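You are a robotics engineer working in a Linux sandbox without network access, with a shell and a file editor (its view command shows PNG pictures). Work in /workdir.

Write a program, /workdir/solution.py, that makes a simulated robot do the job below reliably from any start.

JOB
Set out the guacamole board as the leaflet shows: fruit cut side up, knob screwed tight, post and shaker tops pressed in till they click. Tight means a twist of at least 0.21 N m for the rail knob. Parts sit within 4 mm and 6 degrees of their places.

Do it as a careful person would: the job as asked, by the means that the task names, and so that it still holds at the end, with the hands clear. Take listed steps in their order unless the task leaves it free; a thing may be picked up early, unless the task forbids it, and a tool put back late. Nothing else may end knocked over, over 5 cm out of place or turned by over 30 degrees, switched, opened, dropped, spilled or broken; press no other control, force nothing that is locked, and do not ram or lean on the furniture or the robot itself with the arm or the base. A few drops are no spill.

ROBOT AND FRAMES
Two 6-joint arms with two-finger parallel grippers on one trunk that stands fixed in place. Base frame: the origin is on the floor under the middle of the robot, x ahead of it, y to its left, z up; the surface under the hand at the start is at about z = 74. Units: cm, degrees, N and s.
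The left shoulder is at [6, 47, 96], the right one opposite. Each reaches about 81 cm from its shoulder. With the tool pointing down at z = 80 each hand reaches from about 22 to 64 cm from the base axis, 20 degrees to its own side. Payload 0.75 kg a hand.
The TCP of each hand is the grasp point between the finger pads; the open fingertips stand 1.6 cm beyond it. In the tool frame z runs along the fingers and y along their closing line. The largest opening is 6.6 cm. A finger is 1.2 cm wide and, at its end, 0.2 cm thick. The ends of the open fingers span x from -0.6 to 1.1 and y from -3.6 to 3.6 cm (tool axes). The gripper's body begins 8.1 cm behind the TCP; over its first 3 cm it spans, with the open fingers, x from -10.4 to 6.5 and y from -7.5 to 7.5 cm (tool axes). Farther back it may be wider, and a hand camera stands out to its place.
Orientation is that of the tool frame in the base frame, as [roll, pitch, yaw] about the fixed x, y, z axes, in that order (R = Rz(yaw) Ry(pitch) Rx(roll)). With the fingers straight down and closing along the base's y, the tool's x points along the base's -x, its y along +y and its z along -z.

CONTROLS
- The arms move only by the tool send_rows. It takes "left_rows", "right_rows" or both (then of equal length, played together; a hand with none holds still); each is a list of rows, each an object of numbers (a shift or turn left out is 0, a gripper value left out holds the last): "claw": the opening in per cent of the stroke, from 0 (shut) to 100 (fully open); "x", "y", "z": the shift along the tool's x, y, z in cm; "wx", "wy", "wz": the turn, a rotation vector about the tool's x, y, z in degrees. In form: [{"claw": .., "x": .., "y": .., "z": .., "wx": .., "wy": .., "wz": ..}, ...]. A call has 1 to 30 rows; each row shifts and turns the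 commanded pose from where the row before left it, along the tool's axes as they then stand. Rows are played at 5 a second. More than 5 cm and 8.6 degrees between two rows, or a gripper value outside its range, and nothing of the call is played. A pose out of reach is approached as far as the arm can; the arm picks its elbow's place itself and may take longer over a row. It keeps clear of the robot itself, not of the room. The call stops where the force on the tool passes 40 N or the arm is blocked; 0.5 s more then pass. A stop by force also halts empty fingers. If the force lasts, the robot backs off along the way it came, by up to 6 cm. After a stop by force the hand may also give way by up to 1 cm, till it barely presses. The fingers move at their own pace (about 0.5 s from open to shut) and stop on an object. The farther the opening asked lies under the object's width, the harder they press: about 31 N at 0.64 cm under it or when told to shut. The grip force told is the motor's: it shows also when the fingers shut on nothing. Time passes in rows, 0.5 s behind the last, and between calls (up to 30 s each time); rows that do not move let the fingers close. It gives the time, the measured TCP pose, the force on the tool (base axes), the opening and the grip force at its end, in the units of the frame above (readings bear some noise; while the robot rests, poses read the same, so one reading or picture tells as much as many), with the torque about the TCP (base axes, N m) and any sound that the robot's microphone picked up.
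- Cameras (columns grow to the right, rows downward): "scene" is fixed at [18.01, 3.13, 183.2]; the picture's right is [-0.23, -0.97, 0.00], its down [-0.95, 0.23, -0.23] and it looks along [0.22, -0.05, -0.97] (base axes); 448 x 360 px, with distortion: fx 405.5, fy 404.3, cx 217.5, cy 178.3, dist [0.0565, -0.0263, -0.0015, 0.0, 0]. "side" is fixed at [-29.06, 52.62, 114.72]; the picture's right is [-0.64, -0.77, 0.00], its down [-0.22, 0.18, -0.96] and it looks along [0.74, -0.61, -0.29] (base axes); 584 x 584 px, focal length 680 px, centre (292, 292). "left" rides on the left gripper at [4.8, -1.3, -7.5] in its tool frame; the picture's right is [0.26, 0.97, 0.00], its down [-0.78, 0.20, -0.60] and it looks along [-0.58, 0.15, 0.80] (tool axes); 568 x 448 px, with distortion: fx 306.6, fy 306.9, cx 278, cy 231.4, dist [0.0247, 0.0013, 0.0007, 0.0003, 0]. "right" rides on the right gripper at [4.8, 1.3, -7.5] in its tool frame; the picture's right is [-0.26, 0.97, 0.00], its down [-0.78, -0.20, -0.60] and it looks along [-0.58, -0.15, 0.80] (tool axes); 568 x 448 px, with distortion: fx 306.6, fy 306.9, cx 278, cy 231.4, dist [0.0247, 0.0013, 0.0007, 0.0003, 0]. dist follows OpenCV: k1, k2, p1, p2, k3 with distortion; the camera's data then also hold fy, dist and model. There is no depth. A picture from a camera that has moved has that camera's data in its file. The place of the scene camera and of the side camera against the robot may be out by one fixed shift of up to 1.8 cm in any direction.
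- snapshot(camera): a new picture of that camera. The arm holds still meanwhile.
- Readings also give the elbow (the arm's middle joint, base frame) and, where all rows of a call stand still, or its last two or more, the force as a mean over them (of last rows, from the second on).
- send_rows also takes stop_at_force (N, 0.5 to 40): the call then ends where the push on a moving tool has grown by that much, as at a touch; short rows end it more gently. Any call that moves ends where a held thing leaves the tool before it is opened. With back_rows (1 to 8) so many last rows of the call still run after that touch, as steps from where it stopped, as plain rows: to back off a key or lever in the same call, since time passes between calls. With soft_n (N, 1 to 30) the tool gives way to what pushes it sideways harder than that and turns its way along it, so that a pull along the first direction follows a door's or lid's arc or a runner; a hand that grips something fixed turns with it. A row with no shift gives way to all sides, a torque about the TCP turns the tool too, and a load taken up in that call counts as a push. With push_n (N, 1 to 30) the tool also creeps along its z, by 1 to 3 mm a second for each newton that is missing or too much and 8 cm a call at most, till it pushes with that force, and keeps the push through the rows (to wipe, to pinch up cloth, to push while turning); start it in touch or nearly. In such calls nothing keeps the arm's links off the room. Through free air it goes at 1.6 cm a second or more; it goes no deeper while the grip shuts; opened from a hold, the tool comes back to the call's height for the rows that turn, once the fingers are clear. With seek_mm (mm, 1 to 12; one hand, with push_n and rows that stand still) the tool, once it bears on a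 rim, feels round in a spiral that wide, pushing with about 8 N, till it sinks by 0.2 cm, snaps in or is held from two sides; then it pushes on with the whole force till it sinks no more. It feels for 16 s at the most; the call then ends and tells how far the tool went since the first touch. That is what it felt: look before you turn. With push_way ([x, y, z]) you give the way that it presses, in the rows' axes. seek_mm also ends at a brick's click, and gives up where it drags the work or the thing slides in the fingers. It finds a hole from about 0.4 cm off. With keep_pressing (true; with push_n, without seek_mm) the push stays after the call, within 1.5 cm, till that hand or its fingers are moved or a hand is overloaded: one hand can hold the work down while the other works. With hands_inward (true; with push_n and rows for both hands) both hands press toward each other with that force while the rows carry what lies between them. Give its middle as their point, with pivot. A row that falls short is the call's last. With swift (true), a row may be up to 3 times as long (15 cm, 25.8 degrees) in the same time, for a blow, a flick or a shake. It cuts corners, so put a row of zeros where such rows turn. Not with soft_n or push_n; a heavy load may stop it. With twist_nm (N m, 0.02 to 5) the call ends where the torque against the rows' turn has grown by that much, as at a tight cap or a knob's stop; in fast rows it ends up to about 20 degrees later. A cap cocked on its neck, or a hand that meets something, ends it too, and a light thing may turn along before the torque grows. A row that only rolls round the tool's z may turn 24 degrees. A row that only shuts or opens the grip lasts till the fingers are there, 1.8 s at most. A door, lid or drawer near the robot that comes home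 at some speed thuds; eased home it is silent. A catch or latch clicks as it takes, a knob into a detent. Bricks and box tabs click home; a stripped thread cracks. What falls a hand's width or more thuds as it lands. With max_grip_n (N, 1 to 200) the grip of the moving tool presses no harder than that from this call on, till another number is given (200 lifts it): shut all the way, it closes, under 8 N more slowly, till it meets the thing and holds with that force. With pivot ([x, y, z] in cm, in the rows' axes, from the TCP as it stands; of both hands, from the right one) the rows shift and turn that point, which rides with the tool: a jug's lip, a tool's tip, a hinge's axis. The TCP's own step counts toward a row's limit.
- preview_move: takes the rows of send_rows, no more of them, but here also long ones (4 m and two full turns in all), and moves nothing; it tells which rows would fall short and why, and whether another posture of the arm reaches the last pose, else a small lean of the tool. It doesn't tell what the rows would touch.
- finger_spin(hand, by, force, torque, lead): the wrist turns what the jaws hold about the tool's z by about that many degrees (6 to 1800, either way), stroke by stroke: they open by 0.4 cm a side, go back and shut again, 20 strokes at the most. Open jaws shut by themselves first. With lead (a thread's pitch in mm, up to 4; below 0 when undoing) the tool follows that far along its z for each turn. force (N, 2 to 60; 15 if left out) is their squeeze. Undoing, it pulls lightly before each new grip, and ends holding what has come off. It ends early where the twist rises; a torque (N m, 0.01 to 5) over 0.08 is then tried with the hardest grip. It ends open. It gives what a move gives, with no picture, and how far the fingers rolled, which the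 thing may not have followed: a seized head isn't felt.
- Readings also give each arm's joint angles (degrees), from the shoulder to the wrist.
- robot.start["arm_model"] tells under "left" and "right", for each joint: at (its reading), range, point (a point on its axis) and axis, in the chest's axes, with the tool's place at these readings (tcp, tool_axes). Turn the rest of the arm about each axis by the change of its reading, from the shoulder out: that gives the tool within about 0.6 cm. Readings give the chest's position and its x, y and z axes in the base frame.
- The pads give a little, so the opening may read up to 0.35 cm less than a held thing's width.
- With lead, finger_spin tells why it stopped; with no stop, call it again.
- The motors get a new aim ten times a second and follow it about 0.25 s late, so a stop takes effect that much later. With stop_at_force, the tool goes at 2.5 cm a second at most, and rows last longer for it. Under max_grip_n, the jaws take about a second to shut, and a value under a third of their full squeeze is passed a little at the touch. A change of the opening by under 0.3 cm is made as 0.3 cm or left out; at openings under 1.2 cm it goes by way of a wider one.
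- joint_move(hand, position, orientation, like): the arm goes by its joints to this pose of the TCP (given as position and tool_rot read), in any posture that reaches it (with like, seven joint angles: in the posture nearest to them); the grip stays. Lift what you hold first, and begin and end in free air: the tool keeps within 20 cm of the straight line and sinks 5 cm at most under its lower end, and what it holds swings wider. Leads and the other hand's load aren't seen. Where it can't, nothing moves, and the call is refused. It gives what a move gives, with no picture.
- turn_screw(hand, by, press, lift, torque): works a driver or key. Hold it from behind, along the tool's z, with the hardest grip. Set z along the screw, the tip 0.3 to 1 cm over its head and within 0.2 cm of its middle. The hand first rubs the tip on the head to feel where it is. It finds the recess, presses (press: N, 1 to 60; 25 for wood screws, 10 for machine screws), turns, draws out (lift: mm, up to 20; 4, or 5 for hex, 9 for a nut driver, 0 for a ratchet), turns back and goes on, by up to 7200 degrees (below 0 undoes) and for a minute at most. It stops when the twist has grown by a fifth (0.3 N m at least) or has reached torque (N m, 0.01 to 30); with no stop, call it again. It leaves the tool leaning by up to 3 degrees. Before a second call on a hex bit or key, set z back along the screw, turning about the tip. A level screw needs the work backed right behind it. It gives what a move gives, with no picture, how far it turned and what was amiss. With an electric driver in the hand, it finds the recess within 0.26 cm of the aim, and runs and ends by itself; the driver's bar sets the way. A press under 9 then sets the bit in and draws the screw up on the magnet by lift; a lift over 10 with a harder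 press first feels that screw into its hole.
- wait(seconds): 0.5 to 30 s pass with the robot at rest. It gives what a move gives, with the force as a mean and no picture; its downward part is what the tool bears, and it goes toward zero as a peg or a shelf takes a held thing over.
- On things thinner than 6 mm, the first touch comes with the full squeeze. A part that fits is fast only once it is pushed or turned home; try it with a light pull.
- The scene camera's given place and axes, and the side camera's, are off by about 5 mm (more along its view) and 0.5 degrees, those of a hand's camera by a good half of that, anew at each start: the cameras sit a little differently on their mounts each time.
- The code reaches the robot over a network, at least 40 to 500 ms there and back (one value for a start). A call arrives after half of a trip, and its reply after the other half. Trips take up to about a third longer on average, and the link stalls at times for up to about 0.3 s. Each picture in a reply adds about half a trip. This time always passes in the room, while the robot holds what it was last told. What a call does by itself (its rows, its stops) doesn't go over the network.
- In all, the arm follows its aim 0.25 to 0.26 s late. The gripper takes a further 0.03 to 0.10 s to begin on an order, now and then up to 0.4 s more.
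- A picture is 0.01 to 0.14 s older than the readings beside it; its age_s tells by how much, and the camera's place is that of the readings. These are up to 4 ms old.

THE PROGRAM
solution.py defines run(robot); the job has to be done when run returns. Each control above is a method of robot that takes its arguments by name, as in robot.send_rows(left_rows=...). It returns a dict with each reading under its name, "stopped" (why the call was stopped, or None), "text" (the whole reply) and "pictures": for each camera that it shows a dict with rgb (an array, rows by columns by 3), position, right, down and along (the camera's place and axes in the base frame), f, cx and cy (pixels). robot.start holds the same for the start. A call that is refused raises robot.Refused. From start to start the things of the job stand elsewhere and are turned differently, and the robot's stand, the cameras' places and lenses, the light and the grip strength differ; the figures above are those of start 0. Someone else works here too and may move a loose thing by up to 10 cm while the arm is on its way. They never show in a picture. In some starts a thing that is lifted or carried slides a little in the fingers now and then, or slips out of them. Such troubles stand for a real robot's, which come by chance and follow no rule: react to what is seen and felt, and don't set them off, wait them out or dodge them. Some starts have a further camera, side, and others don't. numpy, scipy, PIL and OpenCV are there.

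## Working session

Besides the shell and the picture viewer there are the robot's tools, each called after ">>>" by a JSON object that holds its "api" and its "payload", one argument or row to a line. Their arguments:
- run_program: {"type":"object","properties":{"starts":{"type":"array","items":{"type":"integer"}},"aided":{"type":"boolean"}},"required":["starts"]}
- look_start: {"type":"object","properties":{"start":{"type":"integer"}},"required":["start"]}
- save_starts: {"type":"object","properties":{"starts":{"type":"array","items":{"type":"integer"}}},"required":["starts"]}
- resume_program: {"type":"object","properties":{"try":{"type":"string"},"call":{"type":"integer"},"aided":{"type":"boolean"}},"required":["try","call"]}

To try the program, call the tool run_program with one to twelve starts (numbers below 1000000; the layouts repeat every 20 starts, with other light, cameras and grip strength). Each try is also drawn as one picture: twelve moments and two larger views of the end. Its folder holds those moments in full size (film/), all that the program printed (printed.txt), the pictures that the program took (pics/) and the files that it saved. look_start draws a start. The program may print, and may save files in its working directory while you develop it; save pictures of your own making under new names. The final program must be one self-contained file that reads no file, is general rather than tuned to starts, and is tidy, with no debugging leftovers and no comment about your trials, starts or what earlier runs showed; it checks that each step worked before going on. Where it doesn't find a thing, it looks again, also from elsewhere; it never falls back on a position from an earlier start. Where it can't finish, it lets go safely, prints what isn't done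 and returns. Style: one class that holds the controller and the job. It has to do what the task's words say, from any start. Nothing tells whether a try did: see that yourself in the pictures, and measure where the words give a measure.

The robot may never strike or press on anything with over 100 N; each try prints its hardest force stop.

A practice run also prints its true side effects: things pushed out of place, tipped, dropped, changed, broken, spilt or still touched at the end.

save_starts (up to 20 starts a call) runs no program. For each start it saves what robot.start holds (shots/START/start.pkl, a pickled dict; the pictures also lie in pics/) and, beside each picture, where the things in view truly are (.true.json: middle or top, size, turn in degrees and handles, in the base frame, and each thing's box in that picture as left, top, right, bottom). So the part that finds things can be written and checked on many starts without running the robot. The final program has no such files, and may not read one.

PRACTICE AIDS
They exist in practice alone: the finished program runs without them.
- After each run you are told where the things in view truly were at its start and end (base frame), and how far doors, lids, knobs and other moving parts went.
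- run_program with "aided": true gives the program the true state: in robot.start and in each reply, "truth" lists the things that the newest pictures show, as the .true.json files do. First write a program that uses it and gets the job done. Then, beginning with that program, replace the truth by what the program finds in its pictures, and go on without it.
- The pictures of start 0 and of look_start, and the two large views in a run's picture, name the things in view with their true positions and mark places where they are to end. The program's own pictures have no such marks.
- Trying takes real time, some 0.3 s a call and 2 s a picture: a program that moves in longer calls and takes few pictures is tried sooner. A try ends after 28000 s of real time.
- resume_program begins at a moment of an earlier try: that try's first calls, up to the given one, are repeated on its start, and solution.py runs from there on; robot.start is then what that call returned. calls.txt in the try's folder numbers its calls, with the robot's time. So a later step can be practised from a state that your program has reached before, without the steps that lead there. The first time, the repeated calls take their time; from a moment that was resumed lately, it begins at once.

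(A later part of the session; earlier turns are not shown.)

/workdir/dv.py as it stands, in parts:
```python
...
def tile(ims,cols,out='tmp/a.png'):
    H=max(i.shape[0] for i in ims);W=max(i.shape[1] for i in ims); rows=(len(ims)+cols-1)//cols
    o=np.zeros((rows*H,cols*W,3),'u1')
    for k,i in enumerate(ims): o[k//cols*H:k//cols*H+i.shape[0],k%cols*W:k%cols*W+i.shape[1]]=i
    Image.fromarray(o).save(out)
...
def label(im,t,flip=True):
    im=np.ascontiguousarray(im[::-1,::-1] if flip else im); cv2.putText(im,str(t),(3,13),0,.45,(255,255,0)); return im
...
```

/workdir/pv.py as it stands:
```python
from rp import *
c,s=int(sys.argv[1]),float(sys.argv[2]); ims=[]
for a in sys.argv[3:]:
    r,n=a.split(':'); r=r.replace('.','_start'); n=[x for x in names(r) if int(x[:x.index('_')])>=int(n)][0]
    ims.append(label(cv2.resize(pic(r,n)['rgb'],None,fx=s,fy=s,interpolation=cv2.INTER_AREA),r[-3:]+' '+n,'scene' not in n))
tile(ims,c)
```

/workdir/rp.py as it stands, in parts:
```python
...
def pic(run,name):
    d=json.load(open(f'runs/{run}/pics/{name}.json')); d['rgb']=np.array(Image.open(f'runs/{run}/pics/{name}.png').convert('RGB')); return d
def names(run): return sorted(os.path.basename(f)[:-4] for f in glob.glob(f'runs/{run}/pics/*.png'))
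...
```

>>> {"api": "run_program", "payload": {
  "starts": [419,500,501,503,507,508,509,511,513,516,519,524]
}}

```text
start 419: the program ran to its end; ended at 1882 s after 949 calls; force stops 0; side effects: none; picture: runs/033_start419/film.png
truly, at the start (base frame, cm): guacamole board middle [54.7, -9.2, 75.2], turned -86.0 degrees; cup rail middle [35.1, -7.0, 74.6], turned -96.0 degrees; onion cup middle [58.6, -35.4, 77.1], turned -90.0 degrees; tomato cup middle [51.8, 15.6, 77.1], turned -54.0 degrees; cilantro cup middle [45.2, 17.8, 77.1], turned -90.0 degrees; chili cup middle [71.9, -39.1, 76.6], turned 178.0 degrees; stone mortar middle [60.8, 31.8, 77.4], turned 128.0 degrees; stone pestle middle [54.6, -46.0, 78.0], turned -55.0 degrees; halved avocado middle [46.0, 27.8, 75.9], turned 90.0 degrees; halved lime middle [37.7, -36.0, 75.8], turned -90.0 degrees; halved avocado middle [38.6, 27.8, 75.9], turned 90.0 degrees; halved lime middle [35.3, -48.9, 75.8], turned 0.0 degrees; salt pot middle [52.9, -34.3, 76.6], turned -149.0 degrees; pepper pot middle [52.7, -40.0, 76.6], turned -6.0 degrees; rail post middle [69.3, 18.6, 76.2], turned 105.0 degrees; rail knob middle [38.0, 17.8, 76.3], turned -90.0 degrees
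truly, at the end (base frame, cm): guacamole board middle [54.1, -9.4, 75.2], turned -87.0 degrees; cup rail middle [61.9, -9.0, 79.2], turned -88.0 degrees; onion cup middle [61.5, 1.9, 78.9], turned -6.0 degrees; tomato cup middle [61.7, -4.3, 78.9], turned -124.0 degrees; cilantro cup middle [17.8, 9.6, 6.8], turned 140.0 degrees; chili cup middle [62.3, -19.9, 78.9], turned -162.0 degrees; stone mortar middle [49.8, -9.7, 78.2], turned 152.0 degrees; stone pestle middle [56.0, -15.7, 78.8], turned -71.0 degrees; halved avocado middle [52.8, 1.7, 76.7], turned 93.0 degrees; halved lime middle [46.6, -24.7, 76.7], turned -157.0 degrees; halved avocado middle [45.5, 1.2, 76.7], turned 94.0 degrees; halved lime middle [46.5, -18.5, 76.7], turned -10.0 degrees; salt pot middle [52.5, -19.5, 77.4], turned -135.0 degrees; pepper pot middle [52.8, -24.5, 77.4], turned 49.0 degrees; rail post middle [61.9, -9.0, 78.2], turned 95.0 degrees; rail knob middle [61.9, -9.0, 81.6], turned -154.0 degrees
Trying again: the cilantro cup slipped out of the fingers.
Not done: cilantro cup.

start 500: the program ran to its end; ended at 1028 s after 640 calls; force stops 0; side effects: none; picture: runs/033_start500/film.png
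truly, at the start (base frame, cm): guacamole board middle [49.4, -8.3, 75.2], turned -92.0 degrees; cup rail middle [30.2, -8.5, 74.6], turned -90.0 degrees; onion cup middle [54.7, -35.2, 77.1], turned -90.0 degrees; tomato cup middle [45.8, 17.9, 77.1], turned -90.0 degrees; cilantro cup middle [38.2, 18.0, 77.1], turned -90.0 degrees; chili cup middle [57.0, -44.7, 77.1], turned -139.0 degrees; stone mortar middle [56.2, 31.0, 77.3], turned -145.0 degrees; stone pestle middle [47.2, -47.2, 78.0], turned -90.0 degrees; halved avocado middle [39.1, 27.9, 75.9], turned 90.0 degrees; halved lime middle [37.8, -33.3, 75.8], turned 3.0 degrees; halved avocado middle [31.7, 28.0, 75.9], turned 90.0 degrees; halved lime middle [33.8, -44.6, 75.8], turned -90.0 degrees; salt pot middle [48.6, -33.4, 76.6], turned 65.0 degrees; pepper pot middle [49.3, -40.2, 76.6], turned 6.0 degrees; rail post middle [62.0, 14.9, 76.9], turned 73.0 degrees; rail knob middle [29.6, 19.8, 76.3], turned -124.0 degrees
truly, at the end (base frame, cm): guacamole board middle [49.1, -8.4, 75.2], turned -92.0 degrees; cup rail middle [56.8, -8.7, 79.2], turned 88.0 degrees; onion cup middle [57.3, 2.1, 78.9], turned -109.0 degrees; tomato cup middle [57.0, -4.1, 78.9], turned 172.0 degrees; cilantro cup middle [56.7, -13.4, 78.9], turned -68.0 degrees; chili cup middle [56.4, -19.6, 78.9], turned -96.0 degrees; stone mortar middle [45.0, -8.1, 78.2], turned -92.0 degrees; stone pestle middle [50.3, -14.9, 78.8], turned -108.0 degrees; halved avocado middle [41.6, 3.1, 76.7], turned 87.0 degrees; halved lime middle [40.5, -16.7, 76.7], turned 14.0 degrees; halved avocado middle [48.8, 2.8, 76.7], turned 87.0 degrees; halved lime middle [40.2, -22.7, 76.7], turned 38.0 degrees; salt pot middle [46.5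, -18.2, 77.4], turned 110.0 degrees; pepper pot middle [46.3, -23.2, 77.4], turned 59.0 degrees; rail post middle [56.9, -8.7, 78.2], turned -2.0 degrees; rail knob middle [56.9, -8.7, 81.6], turned -174.0 degrees
Trying again: the onion cup stands otherwise than planned.
The board is set out.

start 501: the program ran to its end; ended at 966 s after 595 calls; force stops 0; side effects: none; picture: runs/033_start501/film.png
truly, at the start (base frame, cm): guacamole board middle [42.9, -4.0, 75.2], turned -86.0 degrees; cup rail middle [24.6, -5.0, 74.6], turned -90.0 degrees; onion cup middle [49.7, -30.2, 77.1], turned -90.0 degrees; tomato cup middle [42.7, 23.5, 77.1], turned -96.0 degrees; cilantro cup middle [34.6, 25.4, 77.1], turned -91.0 degrees; chili cup middle [62.0, -31.3, 76.6], turned -15.0 degrees; stone mortar middle [47.5, 39.2, 77.4], turned 116.0 degrees; stone pestle middle [42.2, -42.2, 78.0], turned -90.0 degrees; halved avocado middle [35.6, 35.3, 75.9], turned 89.0 degrees; halved lime middle [28.8, -30.8, 75.8], turned -90.0 degrees; halved avocado middle [28.2, 35.5, 75.9], turned 89.0 degrees; halved lime middle [28.5, -43.7, 75.8], turned 78.0 degrees; salt pot middle [42.4, -29.4, 76.6], turned -90.0 degrees; pepper pot middle [42.4, -35.8, 76.6], turned -90.0 degrees; rail post middle [51.3, 28.3, 77.4], turned 131.0 degrees; rail knob middle [26.4, 24.4, 76.3], turned 114.0 degrees
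truly, at the end (base frame, cm): guacamole board middle [42.8, -4.0, 75.2], turned -86.0 degrees; cup rail middle [50.6, -3.5, 79.2], turned 94.0 degrees; onion cup middle [49.9, 7.3, 78.9], turned -128.0 degrees; tomato cup middle [50.3, 1.1, 78.9], turned -154.0 degrees; cilantro cup middle [50.9, -8.2, 78.9], turned -104.0 degrees; chili cup middle [51.3, -14.4, 78.9], turned 28.0 degrees; stone mortar middle [38.6, -4.3, 78.2], turned 35.0 degrees; stone pestle middle [44.9, -10.4, 78.8], turned -117.0 degrees; halved avocado middle [41.2, 7.0, 76.7], turned 95.0 degrees; halved lime middle [35.7, -19.2, 76.7], turned 13.0 degrees; halved avocado middle [33.9, 6.7, 76.7], turned 94.0 degrees; halved lime middle [35.4, -13.4, 76.7], turned 61.0 degrees; salt pot middle [41.3, -14.3, 77.4], turned -46.0 degrees; pepper pot middle [41.7, -19.2, 77.4], turned -36.0 degrees; rail post middle [50.6, -3.5, 78.2], turned 4.0 degrees; rail knob middle [50.6, -3.5, 81.6], turned -169.0 degrees
The board is set out.

start 503: the program ran to its end; ended at 1378 s after 664 calls; force stops 0; side effects: none; picture: runs/033_start503/film.png
truly, at the start (base frame, cm): guacamole board middle [48.1, -4.8, 75.2], turned -89.0 degrees; cup rail middle [30.8, -4.9, 74.6], turned -90.0 degrees; onion cup middle [65.5, -39.6, 76.6], turned 0.0 degrees; tomato cup middle [47.4, 22.8, 77.1], turned -88.0 degrees; cilantro cup middle [39.8, 22.5, 77.1], turned -88.0 degrees; chili cup middle [65.1, -31.1, 76.6], turned -157.0 degrees; stone mortar middle [51.2, 32.6, 77.4], turned -88.0 degrees; stone pestle middle [47.2, -42.2, 78.0], turned -90.0 degrees; halved avocado middle [40.2, 32.5, 75.9], turned 92.0 degrees; halved lime middle [33.8, -30.8, 75.8],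 turned -90.0 degrees; halved avocado middle [32.8, 32.2, 75.9], turned 92.0 degrees; halved lime middle [31.6, -38.5, 75.8], turned -2.0 degrees; salt pot middle [47.4, -29.4, 76.6], turned -90.0 degrees; pepper pot middle [47.4, -35.8, 76.6], turned -90.0 degrees; rail post middle [63.1, 29.4, 75.2], turned -102.0 degrees; rail knob middle [31.4, 23.0, 76.3], turned 165.0 degrees
truly, at the end (base frame, cm): guacamole board middle [47.7, -5.0, 75.2], turned -90.0 degrees; cup rail middle [55.5, -5.0, 79.2], turned -90.0 degrees; onion cup middle [55.5, 5.8, 78.9], turned 101.0 degrees; tomato cup middle [55.5, -0.3, 78.9], turned -51.0 degrees; cilantro cup middle [55.5, -9.7, 78.9], turned -117.0 degrees; chili cup middle [55.5, -15.9, 78.9], turned -122.0 degrees; stone mortar middle [43.4, -5.0, 78.2], turned 150.0 degrees; stone pestle middle [49.3, -11.4, 78.8], turned -113.0 degrees; halved avocado middle [47.0, 6.1, 76.7], turned 90.0 degrees; halved lime middle [39.3, -13.9, 76.7], turned -88.0 degrees; halved avocado middle [39.9, 6.2, 76.7], turned 89.0 degrees; halved lime middle [39.5, -20.0, 76.7], turned 106.0 degrees; salt pot middle [45.5, -15.1, 77.4], turned -40.0 degrees; pepper pot middle [45.5, -20.1, 77.4], turned -46.0 degrees; rail post middle [55.5, -5.0, 78.2], turned -88.0 degrees; rail knob middle [55.5, -5.0, 81.6], turned 26.0 degrees
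Trying again: the avocado has turned too far in the fingers.
The board is set out.

start 507: the program ran to its end; ended at 1274 s after 647 calls; force stops 0; side effects: none; picture: runs/033_start507/film.png
truly, at the start (base frame, cm): guacamole board middle [52.9, -2.2, 75.2], turned -90.0 degrees; cup rail middle [34.4, -5.1, 74.6], turned -89.0 degrees; onion cup middle [67.4, -31.5, 76.6], turned -171.0 degrees; tomato cup middle [51.1, 25.2, 77.1], turned -87.0 degrees; cilantro cup middle [44.0, 24.2, 77.1], turned -30.0 degrees; chili cup middle [57.8, -32.8, 77.1], turned 173.0 degrees; stone mortar middle [57.6, 38.3, 77.4], turned -80.0 degrees; stone pestle middle [52.2, -42.2, 78.0], turned -90.0 degrees; halved avocado middle [43.9, 34.8, 75.9], turned 93.0 degrees; halved lime middle [38.8, -30.8, 75.8], turned -90.0 degrees; halved avocado middle [36.5, 34.5, 75.9], turned 93.0 degrees; halved lime middle [38.2, -42.2, 75.8], turned 108.0 degrees; salt pot middle [51.3, -27.1, 76.6], turned 47.0 degrees; pepper pot middle [58.5, -41.2, 76.6], turned -7.0 degrees; rail post middle [67.7, 21.2, 76.9], turned 129.0 degrees; rail knob middle [35.4, 21.6, 76.3], turned -119.0 degrees
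truly, at the end (base frame, cm): guacamole board middle [52.8, -2.2, 75.2], turned -90.0 degrees; cup rail middle [60.6, -2.3, 79.2], turned -90.0 degrees; onion cup middle [60.6, 8.6, 78.9], turned -120.0 degrees; tomato cup middle [60.6, 2.4, 78.9], turned 166.0 degrees; cilantro cup middle [60.6, -7.0, 78.9], turned -95.0 degrees; chili cup middle [60.5, -13.2, 78.9], turned -149.0 degrees; stone mortar middle [48.6, -2.2, 78.2], turned 147.0 degrees; stone pestle middle [54.3, -8.7, 78.8], turned -52.0 degrees; halved avocado middle [52.0, 9.3, 76.7], turned 91.0 degrees; halved lime middle [44.3, -11.1, 76.7], turned -89.0 degrees; halved avocado middle [44.8, 9.1, 76.7], turned 90.0 degrees; halved lime middle [44.4, -17.0, 76.7], turned -134.0 degrees; salt pot middle [50.5, -12.2, 77.4], turned 94.0 degrees; pepper pot middle [50.4, -17.3, 77.4], turned 44.0 degrees; rail post middle [60.6, -2.3, 78.2], turned 87.0 degrees; rail knob middle [60.6, -2.3, 81.6], turned 113.0 degrees
The board is set out.

start 508: the program ran to its end; ended at 902 s after 552 calls; force stops 0; side effects: none; picture: runs/033_start508/film.png
truly, at the start (base frame, cm): guacamole board middle [48.8, -8.8, 75.2], turned -88.0 degrees; cup rail middle [30.6, -8.1, 74.6], turned -89.0 degrees; onion cup middle [53.2, -34.4, 77.1], turned -88.0 degrees; tomato cup middle [47.6, 19.0, 77.1], turned -106.0 degrees; cilantro cup middle [39.3, 16.8, 77.1], turned -91.0 degrees; chili cup middle [53.5, -42.2, 77.1], turned -88.0 degrees; stone mortar middle [53.3, 29.0, 77.4], turned 11.0 degrees; stone pestle middle [46.2, -46.7, 78.0], turned -88.0 degrees; halved avocado middle [40.4, 26.7, 75.9], turned 89.0 degrees; halved lime middle [32.4, -35.9, 75.8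], turned -88.0 degrees; halved avocado middle [33.0, 26.9, 75.9], turned 89.0 degrees; halved lime middle [32.7, -44.7, 75.8], turned -88.0 degrees; salt pot middle [47.4, -32.9, 76.6], turned 32.0 degrees; pepper pot middle [46.2, -40.3, 76.6], turned -88.0 degrees; rail post middle [62.7, 17.3, 76.9], turned 129.0 degrees; rail knob middle [32.5, 15.6, 76.3], turned -169.0 degrees
truly, at the end (base frame, cm): guacamole board middle [48.7, -8.8, 75.2], turned -88.0 degrees; cup rail middle [56.5, -8.5, 79.2], turned -88.0 degrees; onion cup middle [55.9, 2.4, 78.9], turned 17.0 degrees; tomato cup middle [56.2, -3.8, 78.9], turned 156.0 degrees; cilantro cup middle [56.7, -13.3, 78.9], turned -76.0 degrees; chili cup middle [56.9, -19.4, 78.9], turned -42.0 degrees; stone mortar middle [44.5, -8.8, 78.2], turned -88.0 degrees; stone pestle middle [50.5, -15.2, 78.8], turned -108.0 degrees; halved avocado middle [47.6, 2.5, 76.7], turned 93.0 degrees; halved lime middle [40.7, -17.9, 76.7], turned -78.0 degrees; halved avocado middle [40.2, 2.2, 76.7], turned 92.0 degrees; halved lime middle [40.9, -23.7, 76.7], turned 35.0 degrees; salt pot middle [46.8, -18.9, 77.4], turned 74.0 degrees; pepper pot middle [47.0, -23.8, 77.4], turned -29.0 degrees; rail post middle [56.5, -8.5, 78.2], turned 90.0 degrees; rail knob middle [56.5, -8.5, 81.6], turned 129.0 degrees
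The board is set out.

start 509: the program ran to its end; ended at 1079 s after 673 calls; force stops 0; side effects: none; picture: runs/033_start509/film.png
truly, at the start (base frame, cm): guacamole board middle [48.1, -7.2, 75.2], turned -89.0 degrees; cup rail middle [29.7, -8.2, 74.6], turned -92.0 degrees; onion cup middle [63.7, -34.2, 76.6], turned 45.0 degrees; tomato cup middle [48.8, 22.1, 77.1], turned 11.0 degrees; cilantro cup middle [40.2, 17.8, 77.1], turned -90.0 degrees; chili cup middle [53.3, -38.9, 77.1], turned -76.0 degrees; stone mortar middle [54.4, 36.6, 77.1], turned 114.0 degrees; stone pestle middle [38.1, -43.7, 78.0], turned 151.0 degrees; halved avocado middle [41.0, 27.8, 75.9], turned 90.0 degrees; halved lime middle [32.2, -35.6, 75.8], turned -92.0 degrees; halved avocado middle [33.6, 27.8, 75.9], turned 90.0 degrees; halved lime middle [31.9, -44.4, 75.8], turned -92.0 degrees; salt pot middle [45.8, -34.7, 76.6], turned -92.0 degrees; pepper pot middle [45.6, -41.1, 76.6], turned -92.0 degrees; rail post middle [62.8, 21.6, 76.9], turned -5.0 degrees; rail knob middle [32.9, 15.9, 76.3], turned -126.0 degrees
truly, at the end (base frame, cm): guacamole board middle [48.0, -7.3, 75.2], turned -89.0 degrees; cup rail middle [55.7, -7.2, 79.2], turned 91.0 degrees; onion cup middle [55.6, 3.7, 78.9], turned 121.0 degrees; tomato cup middle [55.7, -2.5, 78.9], turned -81.0 degrees; cilantro cup middle [55.8, -11.9, 78.9], turned -102.0 degrees; chili cup middle [55.8, -18.1, 78.9], turned -34.0 degrees; stone mortar middle [43.7, -7.3, 78.2], turned 32.0 degrees; stone pestle middle [49.6, -13.7, 78.8], turned 122.0 degrees; halved avocado middle [47.2, 3.9, 76.7], turned 90.0 degrees; halved lime middle [40.0, -22.0, 76.7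], turned 18.0 degrees; halved avocado middle [40.1, 3.8, 76.7], turned 90.0 degrees; halved lime middle [39.9, -16.1, 76.7], turned -127.0 degrees; salt pot middle [45.9, -17.3, 77.4], turned -57.0 degrees; pepper pot middle [45.9, -22.3, 77.4], turned -21.0 degrees; rail post middle [55.8, -7.2, 78.2], turned -89.0 degrees; rail knob middle [55.8, -7.2, 81.6], turned -176.0 degrees
Trying again: the pepper pot is not seen where it was.
The board is set out.

start 511: the program ran to its end; ended at 1063 s after 692 calls; force stops 0; side effects: none; picture: runs/033_start511/film.png
truly, at the start (base frame, cm): guacamole board middle [49.8, -9.6, 75.2], turned -92.0 degrees; cup rail middle [31.5, -13.4, 74.6], turned -85.0 degrees; onion cup middle [55.1, -38.3, 77.1], turned -170.0 degrees; tomato cup middle [45.9, 16.7, 77.1], turned -94.0 degrees; cilantro cup middle [36.4, 17.5, 77.1], turned 179.0 degrees; chili cup middle [65.4, -35.3, 76.6], turned -119.0 degrees; stone mortar middle [51.7, 35.2, 77.1], turned -27.0 degrees; stone pestle middle [47.2, -47.2, 78.0], turned -90.0 degrees; halved avocado middle [39.8, 27.1, 75.9], turned 86.0 degrees; halved lime middle [54.1, -45.6, 75.8], turned 91.0 degrees; halved avocado middle [32.4, 27.6, 75.9], turned 86.0 degrees; halved lime middle [31.7, -40.7, 75.8], turned -86.0 degrees; salt pot middle [41.7, -35.4, 76.6], turned -61.0 degrees; pepper pot middle [48.6, -38.0, 76.6], turned 100.0 degrees; rail post middle [62.2, 19.3, 76.9], turned -37.0 degrees; rail knob middle [31.1, 17.8, 76.3], turned -94.0 degrees
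truly, at the end (base frame, cm): guacamole board middle [49.7, -9.6, 75.2], turned -92.0 degrees; cup rail middle [57.5, -9.9, 79.2], turned -92.0 degrees; onion cup middle [58.0, 1.0, 78.9], turned -89.0 degrees; tomato cup middle [57.8, -5.2, 78.9], turned -154.0 degrees; cilantro cup middle [57.4, -14.6, 78.9], turned 170.0 degrees; chili cup middle [57.1, -20.8, 78.9], turned -83.0 degrees; stone mortar middle [45.5, -9.5, 78.2], turned -90.0 degrees; stone pestle middle [51.0, -16.0, 78.8], turned -113.0 degrees; halved avocado middle [42.1, 1.9, 76.7], turned 88.0 degrees; halved lime middle [41.2, -18.0, 76.7], turned 115.0 degrees; halved avocado middle [49.2, 1.7, 76.7], turned 88.0 degrees; halved lime middle [40.9, -24.0, 76.7], turned 29.0 degrees; salt pot middle [47.1, -19.5, 77.4], turned -13.0 degrees; pepper pot middle [47.0, -24.5, 77.4], turned 147.0 degrees; rail post middle [57.5, -9.9, 78.2], turned -90.0 degrees; rail knob middle [57.5, -9.9, 81.6], turned -149.0 degrees
Trying again: the tomato cup did not go in.
The board is set out.

start 513: the program ran to its end; ended at 1131 s after 635 calls; force stops 0; side effects: none; picture: runs/033_start513/film.png
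truly, at the start (base frame, cm): guacamole board middle [49.7, -7.4, 75.2], turned -92.0 degrees; cup rail middle [31.8, -9.3, 74.6], turned 89.0 degrees; onion cup middle [64.3, -41.1, 76.6], turned -17.0 degrees; tomato cup middle [46.1, 20.6, 77.1], turned 158.0 degrees; cilantro cup middle [38.1, 16.3, 77.1], turned 128.0 degrees; chili cup middle [53.9, -44.0, 77.1], turned -93.0 degrees; stone mortar middle [48.7, 30.8, 77.4], turned 168.0 degrees; stone pestle middle [46.1, -47.7, 78.0], turned -93.0 degrees; halved avocado middle [38.6, 27.9, 75.9], turned 89.0 degrees; halved lime middle [33.4, -35.6, 75.8], turned -93.0 degrees; halved avocado middle [31.2, 28.1, 75.9], turned 89.0 degrees; halved lime middle [30.0, -43.8, 75.9], turned -168.0 degrees; salt pot middle [47.0, -35.0, 76.6], turned -93.0 degrees; pepper pot middle [46.7, -41.3, 76.6], turned -93.0 degrees; rail post middle [61.0, 17.0, 76.9], turned 62.0 degrees; rail knob middle [28.1, 20.1, 76.3], turned 103.0 degrees
truly, at the end (base frame, cm): guacamole board middle [49.6, -7.4, 75.2], turned -92.0 degrees; cup rail middle [57.5, -7.7, 79.2], turned 88.0 degrees; onion cup middle [57.8, 3.3, 78.9], turned -10.0 degrees; tomato cup middle [57.6, -2.9, 78.9], turned 54.0 degrees; cilantro cup middle [57.4, -12.3, 78.9], turned 124.0 degrees; chili cup middle [57.1, -18.5, 78.9], turned -49.0 degrees; stone mortar middle [45.5, -7.2, 78.2], turned -92.0 degrees; stone pestle middle [51.0, -13.8, 78.8], turned -113.0 degrees; halved avocado middle [42.1, 4.1, 76.7], turned 88.0 degrees; halved lime middle [41.0, -15.9, 76.7], turned -85.0 degrees; halved avocado middle [49.3, 3.8, 76.7], turned 89.0 degrees; halved lime middle [41.1, -21.8, 76.7], turned -47.0 degrees; salt pot middle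 [47.1, -17.4, 77.4], turned -41.0 degrees; pepper pot middle [46.9, -22.4, 77.4], turned -34.0 degrees; rail post middle [57.4, -7.7, 78.2], turned -1.0 degrees; rail knob middle [57.4, -7.7, 81.6], turned 54.0 degrees
The board is set out.

start 516: the program ran to its end; ended at 988 s after 619 calls; force stops 0; side effects: none; picture: runs/033_start516/film.png
truly, at the start (base frame, cm): guacamole board middle [48.3, -7.8, 75.2], turned -93.0 degrees; cup rail middle [29.7, -8.0, 74.6], turned -93.0 degrees; onion cup middle [71.6, -34.7, 76.6], turned 107.0 degrees; tomato cup middle [46.8, 18.5, 77.1], turned -87.0 degrees; cilantro cup middle [39.2, 18.1, 77.1], turned -87.0 degrees; chili cup middle [62.0, -43.6, 76.6], turned -123.0 degrees; stone mortar middle [53.2, 30.5, 77.4], turned -60.0 degrees; stone pestle middle [47.2, -47.2, 78.0], turned -90.0 degrees; halved avocado middle [39.9, 30.2, 75.9], turned 78.0 degrees; halved lime middle [33.8, -35.8, 75.8], turned -90.0 degrees; halved avocado middle [32.1, 27.8, 75.9], turned 93.0 degrees; halved lime middle [34.6, -47.1, 75.8], turned -75.0 degrees; salt pot middle [52.4, -33.9, 76.6], turned -54.0 degrees; pepper pot middle [47.4, -40.8, 76.6], turned -90.0 degrees; rail post middle [62.2, 17.0, 76.9], turned -137.0 degrees; rail knob middle [29.7, 20.6, 76.3], turned 80.0 degrees
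truly, at the end (base frame, cm): guacamole board middle [47.9, -8.0, 75.2], turned -93.0 degrees; cup rail middle [55.8, -8.4, 79.2], turned -93.0 degrees; onion cup middle [56.4, 2.5, 78.9], turned 142.0 degrees; tomato cup middle [56.1, -3.7, 78.9], turned 172.0 degrees; cilantro cup middle [55.6, -13.1, 78.9], turned -96.0 degrees; chili cup middle [55.1, -19.3, 78.9], turned -85.0 degrees; stone mortar middle [43.7, -7.7, 78.2], turned 28.0 degrees; stone pestle middle [49.2, -14.5, 78.8], turned -111.0 degrees; halved avocado middle [40.4, 3.7, 76.7], turned 87.0 degrees; halved lime middle [38.8, -22.2, 76.7], turned 14.0 degrees; halved avocado middle [47.9, 3.4, 76.7], turned 87.0 degrees; halved lime middle [39.4, -16.2, 76.7], turned -51.0 degrees; salt pot middle [45.2, -17.9, 77.4], turned -7.0 degrees; pepper pot middle [44.9, -22.8, 77.4], turned -36.0 degrees; rail post middle [55.7, -8.4, 78.2], turned 178.0 degrees; rail knob middle [55.7, -8.4, 81.6], turned -1.0 degrees
The board is set out.

start 519: the program ran to its end; ended at 2462 s after 1475 calls; force stops 0; side effects: none; picture: runs/033_start519/film.png
truly, at the start (base frame, cm): guacamole board middle [54.7, -9.2, 75.2], turned -86.0 degrees; cup rail middle [35.1, -7.0, 74.6], turned -96.0 degrees; onion cup middle [58.6, -35.4, 77.1], turned -90.0 degrees; tomato cup middle [51.8, 15.6, 77.1], turned -54.0 degrees; cilantro cup middle [45.2, 17.8, 77.1], turned -90.0 degrees; chili cup middle [71.9, -39.1, 76.6], turned 178.0 degrees; stone mortar middle [60.8, 31.8, 77.4], turned 128.0 degrees; stone pestle middle [54.6, -46.0, 78.0], turned -55.0 degrees; halved avocado middle [46.0, 27.8, 75.9], turned 90.0 degrees; halved lime middle [37.7, -36.0, 75.8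], turned -90.0 degrees; halved avocado middle [38.6, 27.8, 75.9], turned 90.0 degrees; halved lime middle [35.3, -48.9, 75.8], turned 0.0 degrees; salt pot middle [52.9, -34.3, 76.6], turned -149.0 degrees; pepper pot middle [52.7, -40.0, 76.6], turned -6.0 degrees; rail post middle [69.3, 18.6, 76.2], turned 105.0 degrees; rail knob middle [38.0, 17.8, 76.3], turned -90.0 degrees
truly, at the end (base frame, cm): guacamole board middle [54.4, -9.3, 75.2], turned -87.0 degrees; cup rail middle [62.5, -8.2, 80.1], turned -87.0 degrees; onion cup middle [62.0, 2.7, 78.9], turned -1.0 degrees; tomato cup middle [43.4, -5.3, 78.9], turned -88.0 degrees; cilantro cup middle [62.7, -12.9, 78.9], turned -142.0 degrees; chili cup middle [71.9, -39.1, 76.6], turned 178.0 degrees; stone mortar middle [50.2, -9.6, 78.2], turned 153.0 degrees; stone pestle middle [56.4, -15.6, 78.8], turned -69.0 degrees; halved avocado middle [53.1, 1.8, 76.7], turned 93.0 degrees; halved lime middle [47.3, -24.4, 76.7], turned 21.0 degrees; halved avocado middle [45.6, 1.4, 76.7], turned 94.0 degrees; halved lime middle [46.9, -18.5, 76.7], turned 85.0 degrees; salt pot middle [52.9, -19.4, 77.4], turned -128.0 degrees; pepper pot middle [53.2, -24.4, 77.4], turned 47.0 degrees; rail post middle [62.5, -8.2, 79.2], turned 90.0 degrees; rail knob middle [62.5, -8.2, 82.6], turned -153.0 degrees
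Trying again: the tomato cup did not go in.
Trying again: the tomato cup did not go in.
Trying again: the tomato cup has turned too far in the fingers.
Trying again: the tomato cup has turned too far in the fingers.
Trying again: the tomato cup did not go in.
Trying again: the tomato cup did not go in.
Trying again: the tomato cup did not go in.
Trying again: the tomato cup did not go in.
Trying again: the tomato cup has turned too far in the fingers.
Trying again: the avocado has turned too far in the fingers.
Not done: post, rail, knob, onion cup, tomato cup, cilantro cup, chili cup.

start 524: the program ran to its end; ended at 994 s after 612 calls; force stops 0; side effects: none; picture: runs/033_start524/film.png
truly, at the start (base frame, cm): guacamole board middle [48.6, -7.7, 75.2], turned -86.0 degrees; cup rail middle [29.7, -1.1, 74.6], turned -87.0 degrees; onion cup middle [64.4, -32.5, 76.6], turned -155.0 degrees; tomato cup middle [46.9, 21.4, 77.1], turned -87.0 degrees; cilantro cup middle [41.1, 18.8, 77.1], turned -93.0 degrees; chili cup middle [53.9, -42.8, 77.1], turned -115.0 degrees; stone mortar middle [59.5, 35.8, 77.1], turned 8.0 degrees; stone pestle middle [46.3, -46.2, 78.0], turned -88.0 degrees; halved avocado middle [39.6, 31.0, 75.9], turned 93.0 degrees; halved lime middle [32.6, -35.2, 75.8], turned -88.0 degrees; halved avocado middle [32.2, 30.6, 75.9], turned 93.0 degrees; halved lime middle [32.8, -44.0, 75.8], turned -88.0 degrees; salt pot middle [46.1, -33.4, 76.6], turned -88.0 degrees; pepper pot middle [46.3, -39.8, 76.6], turned -88.0 degrees; rail post middle [56.0, 19.9, 77.4], turned -49.0 degrees; rail knob middle [32.1, 20.6, 76.3], turned -87.0 degrees
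truly, at the end (base frame, cm): guacamole board middle [48.3, -7.9, 75.2], turned -87.0 degrees; cup rail middle [56.1, -7.4, 79.2], turned 95.0 degrees; onion cup middle [55.1, 3.4, 78.9], turned -154.0 degrees; tomato cup middle [55.7, -2.8, 78.9], turned -176.0 degrees; cilantro cup middle [56.5, -12.2, 78.9], turned -69.0 degrees; chili cup middle [57.0, -18.3, 78.9], turned -71.0 degrees; stone mortar middle [44.1, -8.1, 78.2], turned -88.0 degrees; stone pestle middle [50.3, -14.2, 78.8], turned -106.0 degrees; halved avocado middle [46.8, 3.2, 76.7], turned 93.0 degrees; halved lime middle [40.5, -17.1, 76.7], turned -75.0 degrees; halved avocado middle [39.6, 2.9, 76.7], turned 94.0 degrees; halved lime middle [40.9, -23.2, 76.7], turned 34.0 degrees; salt pot middle [46.7, -18.1, 77.4], turned -53.0 degrees; pepper pot middle [46.9, -23.0, 77.4], turned -26.0 degrees; rail post middle [56.1, -7.4, 78.2], turned -88.0 degrees; rail knob middle [56.1, -7.4, 81.6], turned -105.0 degrees
The board is set out.
```

```bash
cd /workdir; cp solution.py solution_033.py; ls runs/033_start519/pics | grep png | sed 's/.png//' | tr '\n' ' ' | cut -c1-2600; echo; ls runs/033_start419/pics | grep png | sed 's/.png//' | tr '\n' ' ' | cut -c1-1400
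```

```text
000_left 000_right 000_scene 000_side 006_scene 008_right 011_right 013_right 016_right 018_right 020_right 023_right 027_left 029_left 032_left 034_left 036_left 039_left 041_left 044_scene 047_left 050_left 054_left 060_left 064_right 066_right 069_right 071_right 075_right 081_right 086_right 089_scene 091_right 093_right 098_right 1009_left 100_right 1012_left 1015_right 1025_right 1027_right 1030_scene 1032_right 1034_right 1036_right 1038_right 1042_right 1052_right 1055_right 1057_right 1067_right 1069_right 1071_scene 1073_right 1075_right 1078_right 1084_right 1086_right 1088_right 1097_right 109_right 1100_right 1102_right 1110_right 1112_right 1114_scene 1116_right 1118_right 1122_right 1131_right 1134_right 1136_right 1144_right 1146_right 1148_scene 1150_right 1152_right 1155_right 115_right 1161_right 1166_right 1168_right 1176_right 1178_right 1180_scene 1182_right 1184_right 1188_right 118_right 1190_right 1195_right 1198_right 1200_right 1210_right 1212_right 1214_scene 1216_right 1218_right 121_scene 1222_right 1231_right 1234_right 1236_right 123_right 1244_right 1246_right 1248_scene 1250_right 1252_right 1256_right 1258_right 125_right 1268_right 1271_right 1273_right 1283_right 1285_right 1287_scene 1289_left 1291_left 1295_left 1304_left 1307_left 130_right 1310_right 1318_right 1320_right 1322_scene 1324_left 1327_left 1331_left 1340_left 1342_left 1345_left 1352_left 1354_left 1356_left 1358_left 1360_left 1362_left 1366_left 1374_left 1377_left 1379_left 1381_left 1384_right 1394_right 1396_right 1400_left 1402_left 1405_right 1407_right 1409_right 140_right 1411_right 1413_right 1415_right 1417_right 1419_right 1422_left 1424_left 1427_right 1429_right 1431_right 1433_right 1435_scene 1437_right 1439_right 143_right 1441_right 1443_scene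 1445_right 1447_right 1449_right 1451_right 1453_right 1455_right 1457_right 1459_right 1461_right 1463_right 1466_left 1468_left 146_right 1470_left 1472_left 1474_left 1476_left 1478_scene 1480_right 1482_right 1484_right 1486_right 1488_right 1490_right 1492_right 1495_left 1497_left 1499_left 1501_left 1503_left 1505_left 1507_left 1509_scene 1511_left 1513_left 1515_left 1517_left 1519_left 1522_right 1524_right 1526_right 1528_right 152_right 1530_right 1532_right 158_right 164_right 169_right 175_right 180_right 186_right 192_right 197_right 203_right 208_right 214_right 219_right 225_right 230_right 235_right 241_right 246_right 252_right 257_right 263_right 268_right 273_right 279_right 284_right 289_right 295_right 301_right 310_right 318_right 321_scene 323_right 325_right 329_right 

000_left 000_right 000_scene 000_side 006_scene 008_right 011_right 013_right 016_right 018_right 021_right 023_right 027_left 030_left 032_left 035_left 037_left 040_left 042_left 045_left 047_left 050_left 053_scene 056_left 058_left 063_left 069_left 073_right 075_right 078_right 080_right 084_right 087_right 096_right 098_right 100_right 106_right 112_right 114_scene 116_right 118_right 123_right 127_right 140_right 145_right 147_scene 149_right 151_right 156_right 166_right 169_right 172_right 178_right 183_right 189_right 195_right 200_right 206_right 211_right 217_right 222_right 227_right 233_right 238_right 244_right 249_right 255_right 260_right 266_right 271_right 276_right 282_right 287_right 292_right 298_right 303_right 309_right 314_right 319_right 325_right 334_right 342_right 345_scene 347_right 349_right 353_right 359_right 363_right 366_right 373_scene 375_left 378_left 381_left 387_left 390_right 392_right 397_right 407_right 409_right 413_right 415_right 425_scene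 427_left 429_left 432_left 439_left 442_right 445_right 454_left 456_left 458_left 460_scene 462_right 464_right 466_right 468_right 470_right 472_right 474_right 477_left 479_left 481_left 483_left 485_left 487_left 490_scene 492_right 494_right 496_right 498_right 500_right 502_right 504_right 506_right 508_right 510_right 513_left 515_left 517_left 520_left 522_left 524_left 526_left 528_scene 
```

```bash
cd /workdir && ls runs/033_start519/pics | grep png | sed 's/.png//' | sort -n | awk -F_ '$1>320 && $1<640' | tr '\n' ' '; ./py pv.py 4 .6 033.419:425 033.419:429 033.419:432 033.419:439 033.419:442 033.419:445 033.419:454 033.419:460
```

```text
321_scene 323_right 325_right 329_right 334_right 336_right 340_right 343_right 350_scene 352_left 355_left 359_left 361_left 372_left 374_left 385_left 387_left 396_left 408_left 410_left 417_left 420_left 422_left 424_left 426_left 428_left 432_left 437_left 440_right 443_right 447_right 455_right 457_right 465_right 467_right 473_right 475_right 482_right 489_right 491_right 494_left 497_left 500_right 502_right 506_right 508_right 515_right 517_right 520_left 522_left 526_right 528_right 532_right 534_right 540_right 542_right 545_left 547_left 549_left 552_left 556_left 561_left 567_left 576_left 585_left 592_left 594_left 596_left 598_left 600_left 602_left 606_left 608_left 615_left 618_left 624_left 633_left 639_left 
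```

View /workdir/tmp/a.png

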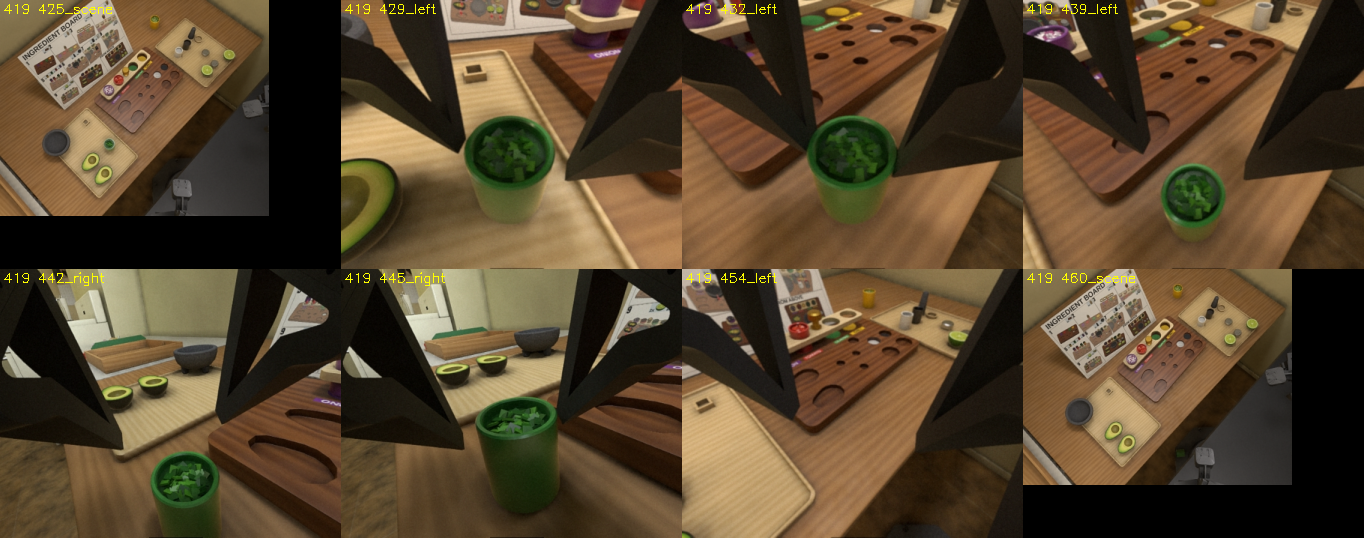

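```bash
cd /workdir && ./py pv.py 4 .6 033.519:340 033.519:343 033.519:359 033.519:361 033.519:372 033.519:374 033.519:385 033.519:396 033.519:408 033.519:447 033.519:455 033.519:465
```

```text
(no output)
```

View /workdir/tmp/a.png

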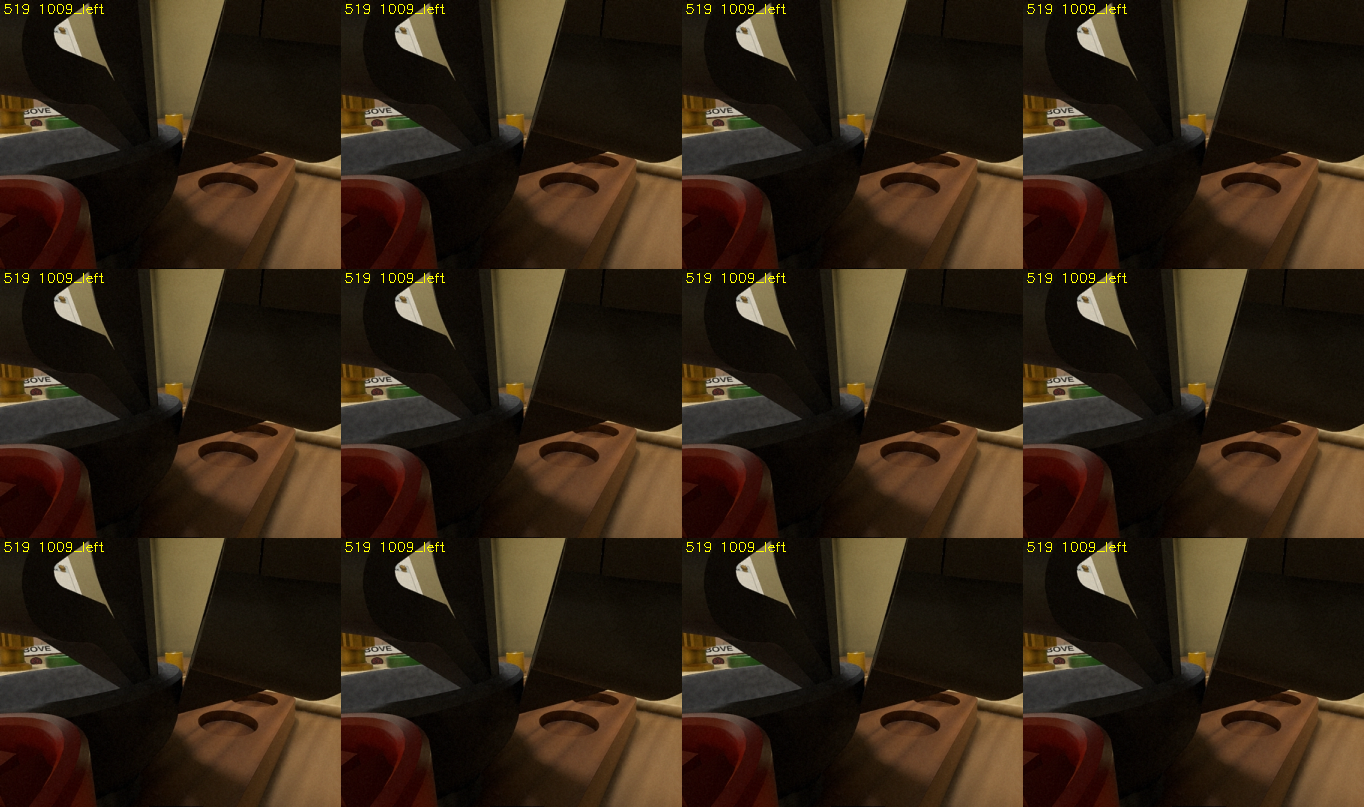

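```bash
cd /workdir && cat pv.py; sed -i "s|^def names(run): return sorted(\(.*\))$|def names(run): return sorted((\1),key=lambda n:int(n.split('_')[0]))|" rp.py; cat > pv.py <<'E'
from rp import *
cols,sc=int(sys.argv[1]),float(sys.argv[2]); ims=[]
for a in sys.argv[3:]:
    r,ks=a.split(':'); run=r.replace('.','_start')
    for k in ks.split(','):
        n=next(n for n in names(run) if int(n.split('_')[0])>=int(k))
        im=cv2.resize((255*(pic(run,n)['rgb']/255.)**.75).astype('u1'),None,fx=sc,fy=sc,interpolation=cv2.INTER_AREA)
        ims.append(label(im,r[4:]+' '+n,'scene' not in n))
tile(ims,cols)
E
./py pv.py 4 .6 033.519:340,343,359,361,372,374,385,396,408,447,455,465
```

```text
from rp import *
c,s=int(sys.argv[1]),float(sys.argv[2]); ims=[]
for a in sys.argv[3:]:
    r,n=a.split(':'); r=r.replace('.','_start'); n=[x for x in names(r) if int(x[:x.index('_')])>=int(n)][0]
    ims.append(label(cv2.resize(pic(r,n)['rgb'],None,fx=s,fy=s,interpolation=cv2.INTER_AREA),r[-3:]+' '+n,'scene' not in n))
tile(ims,c)
```

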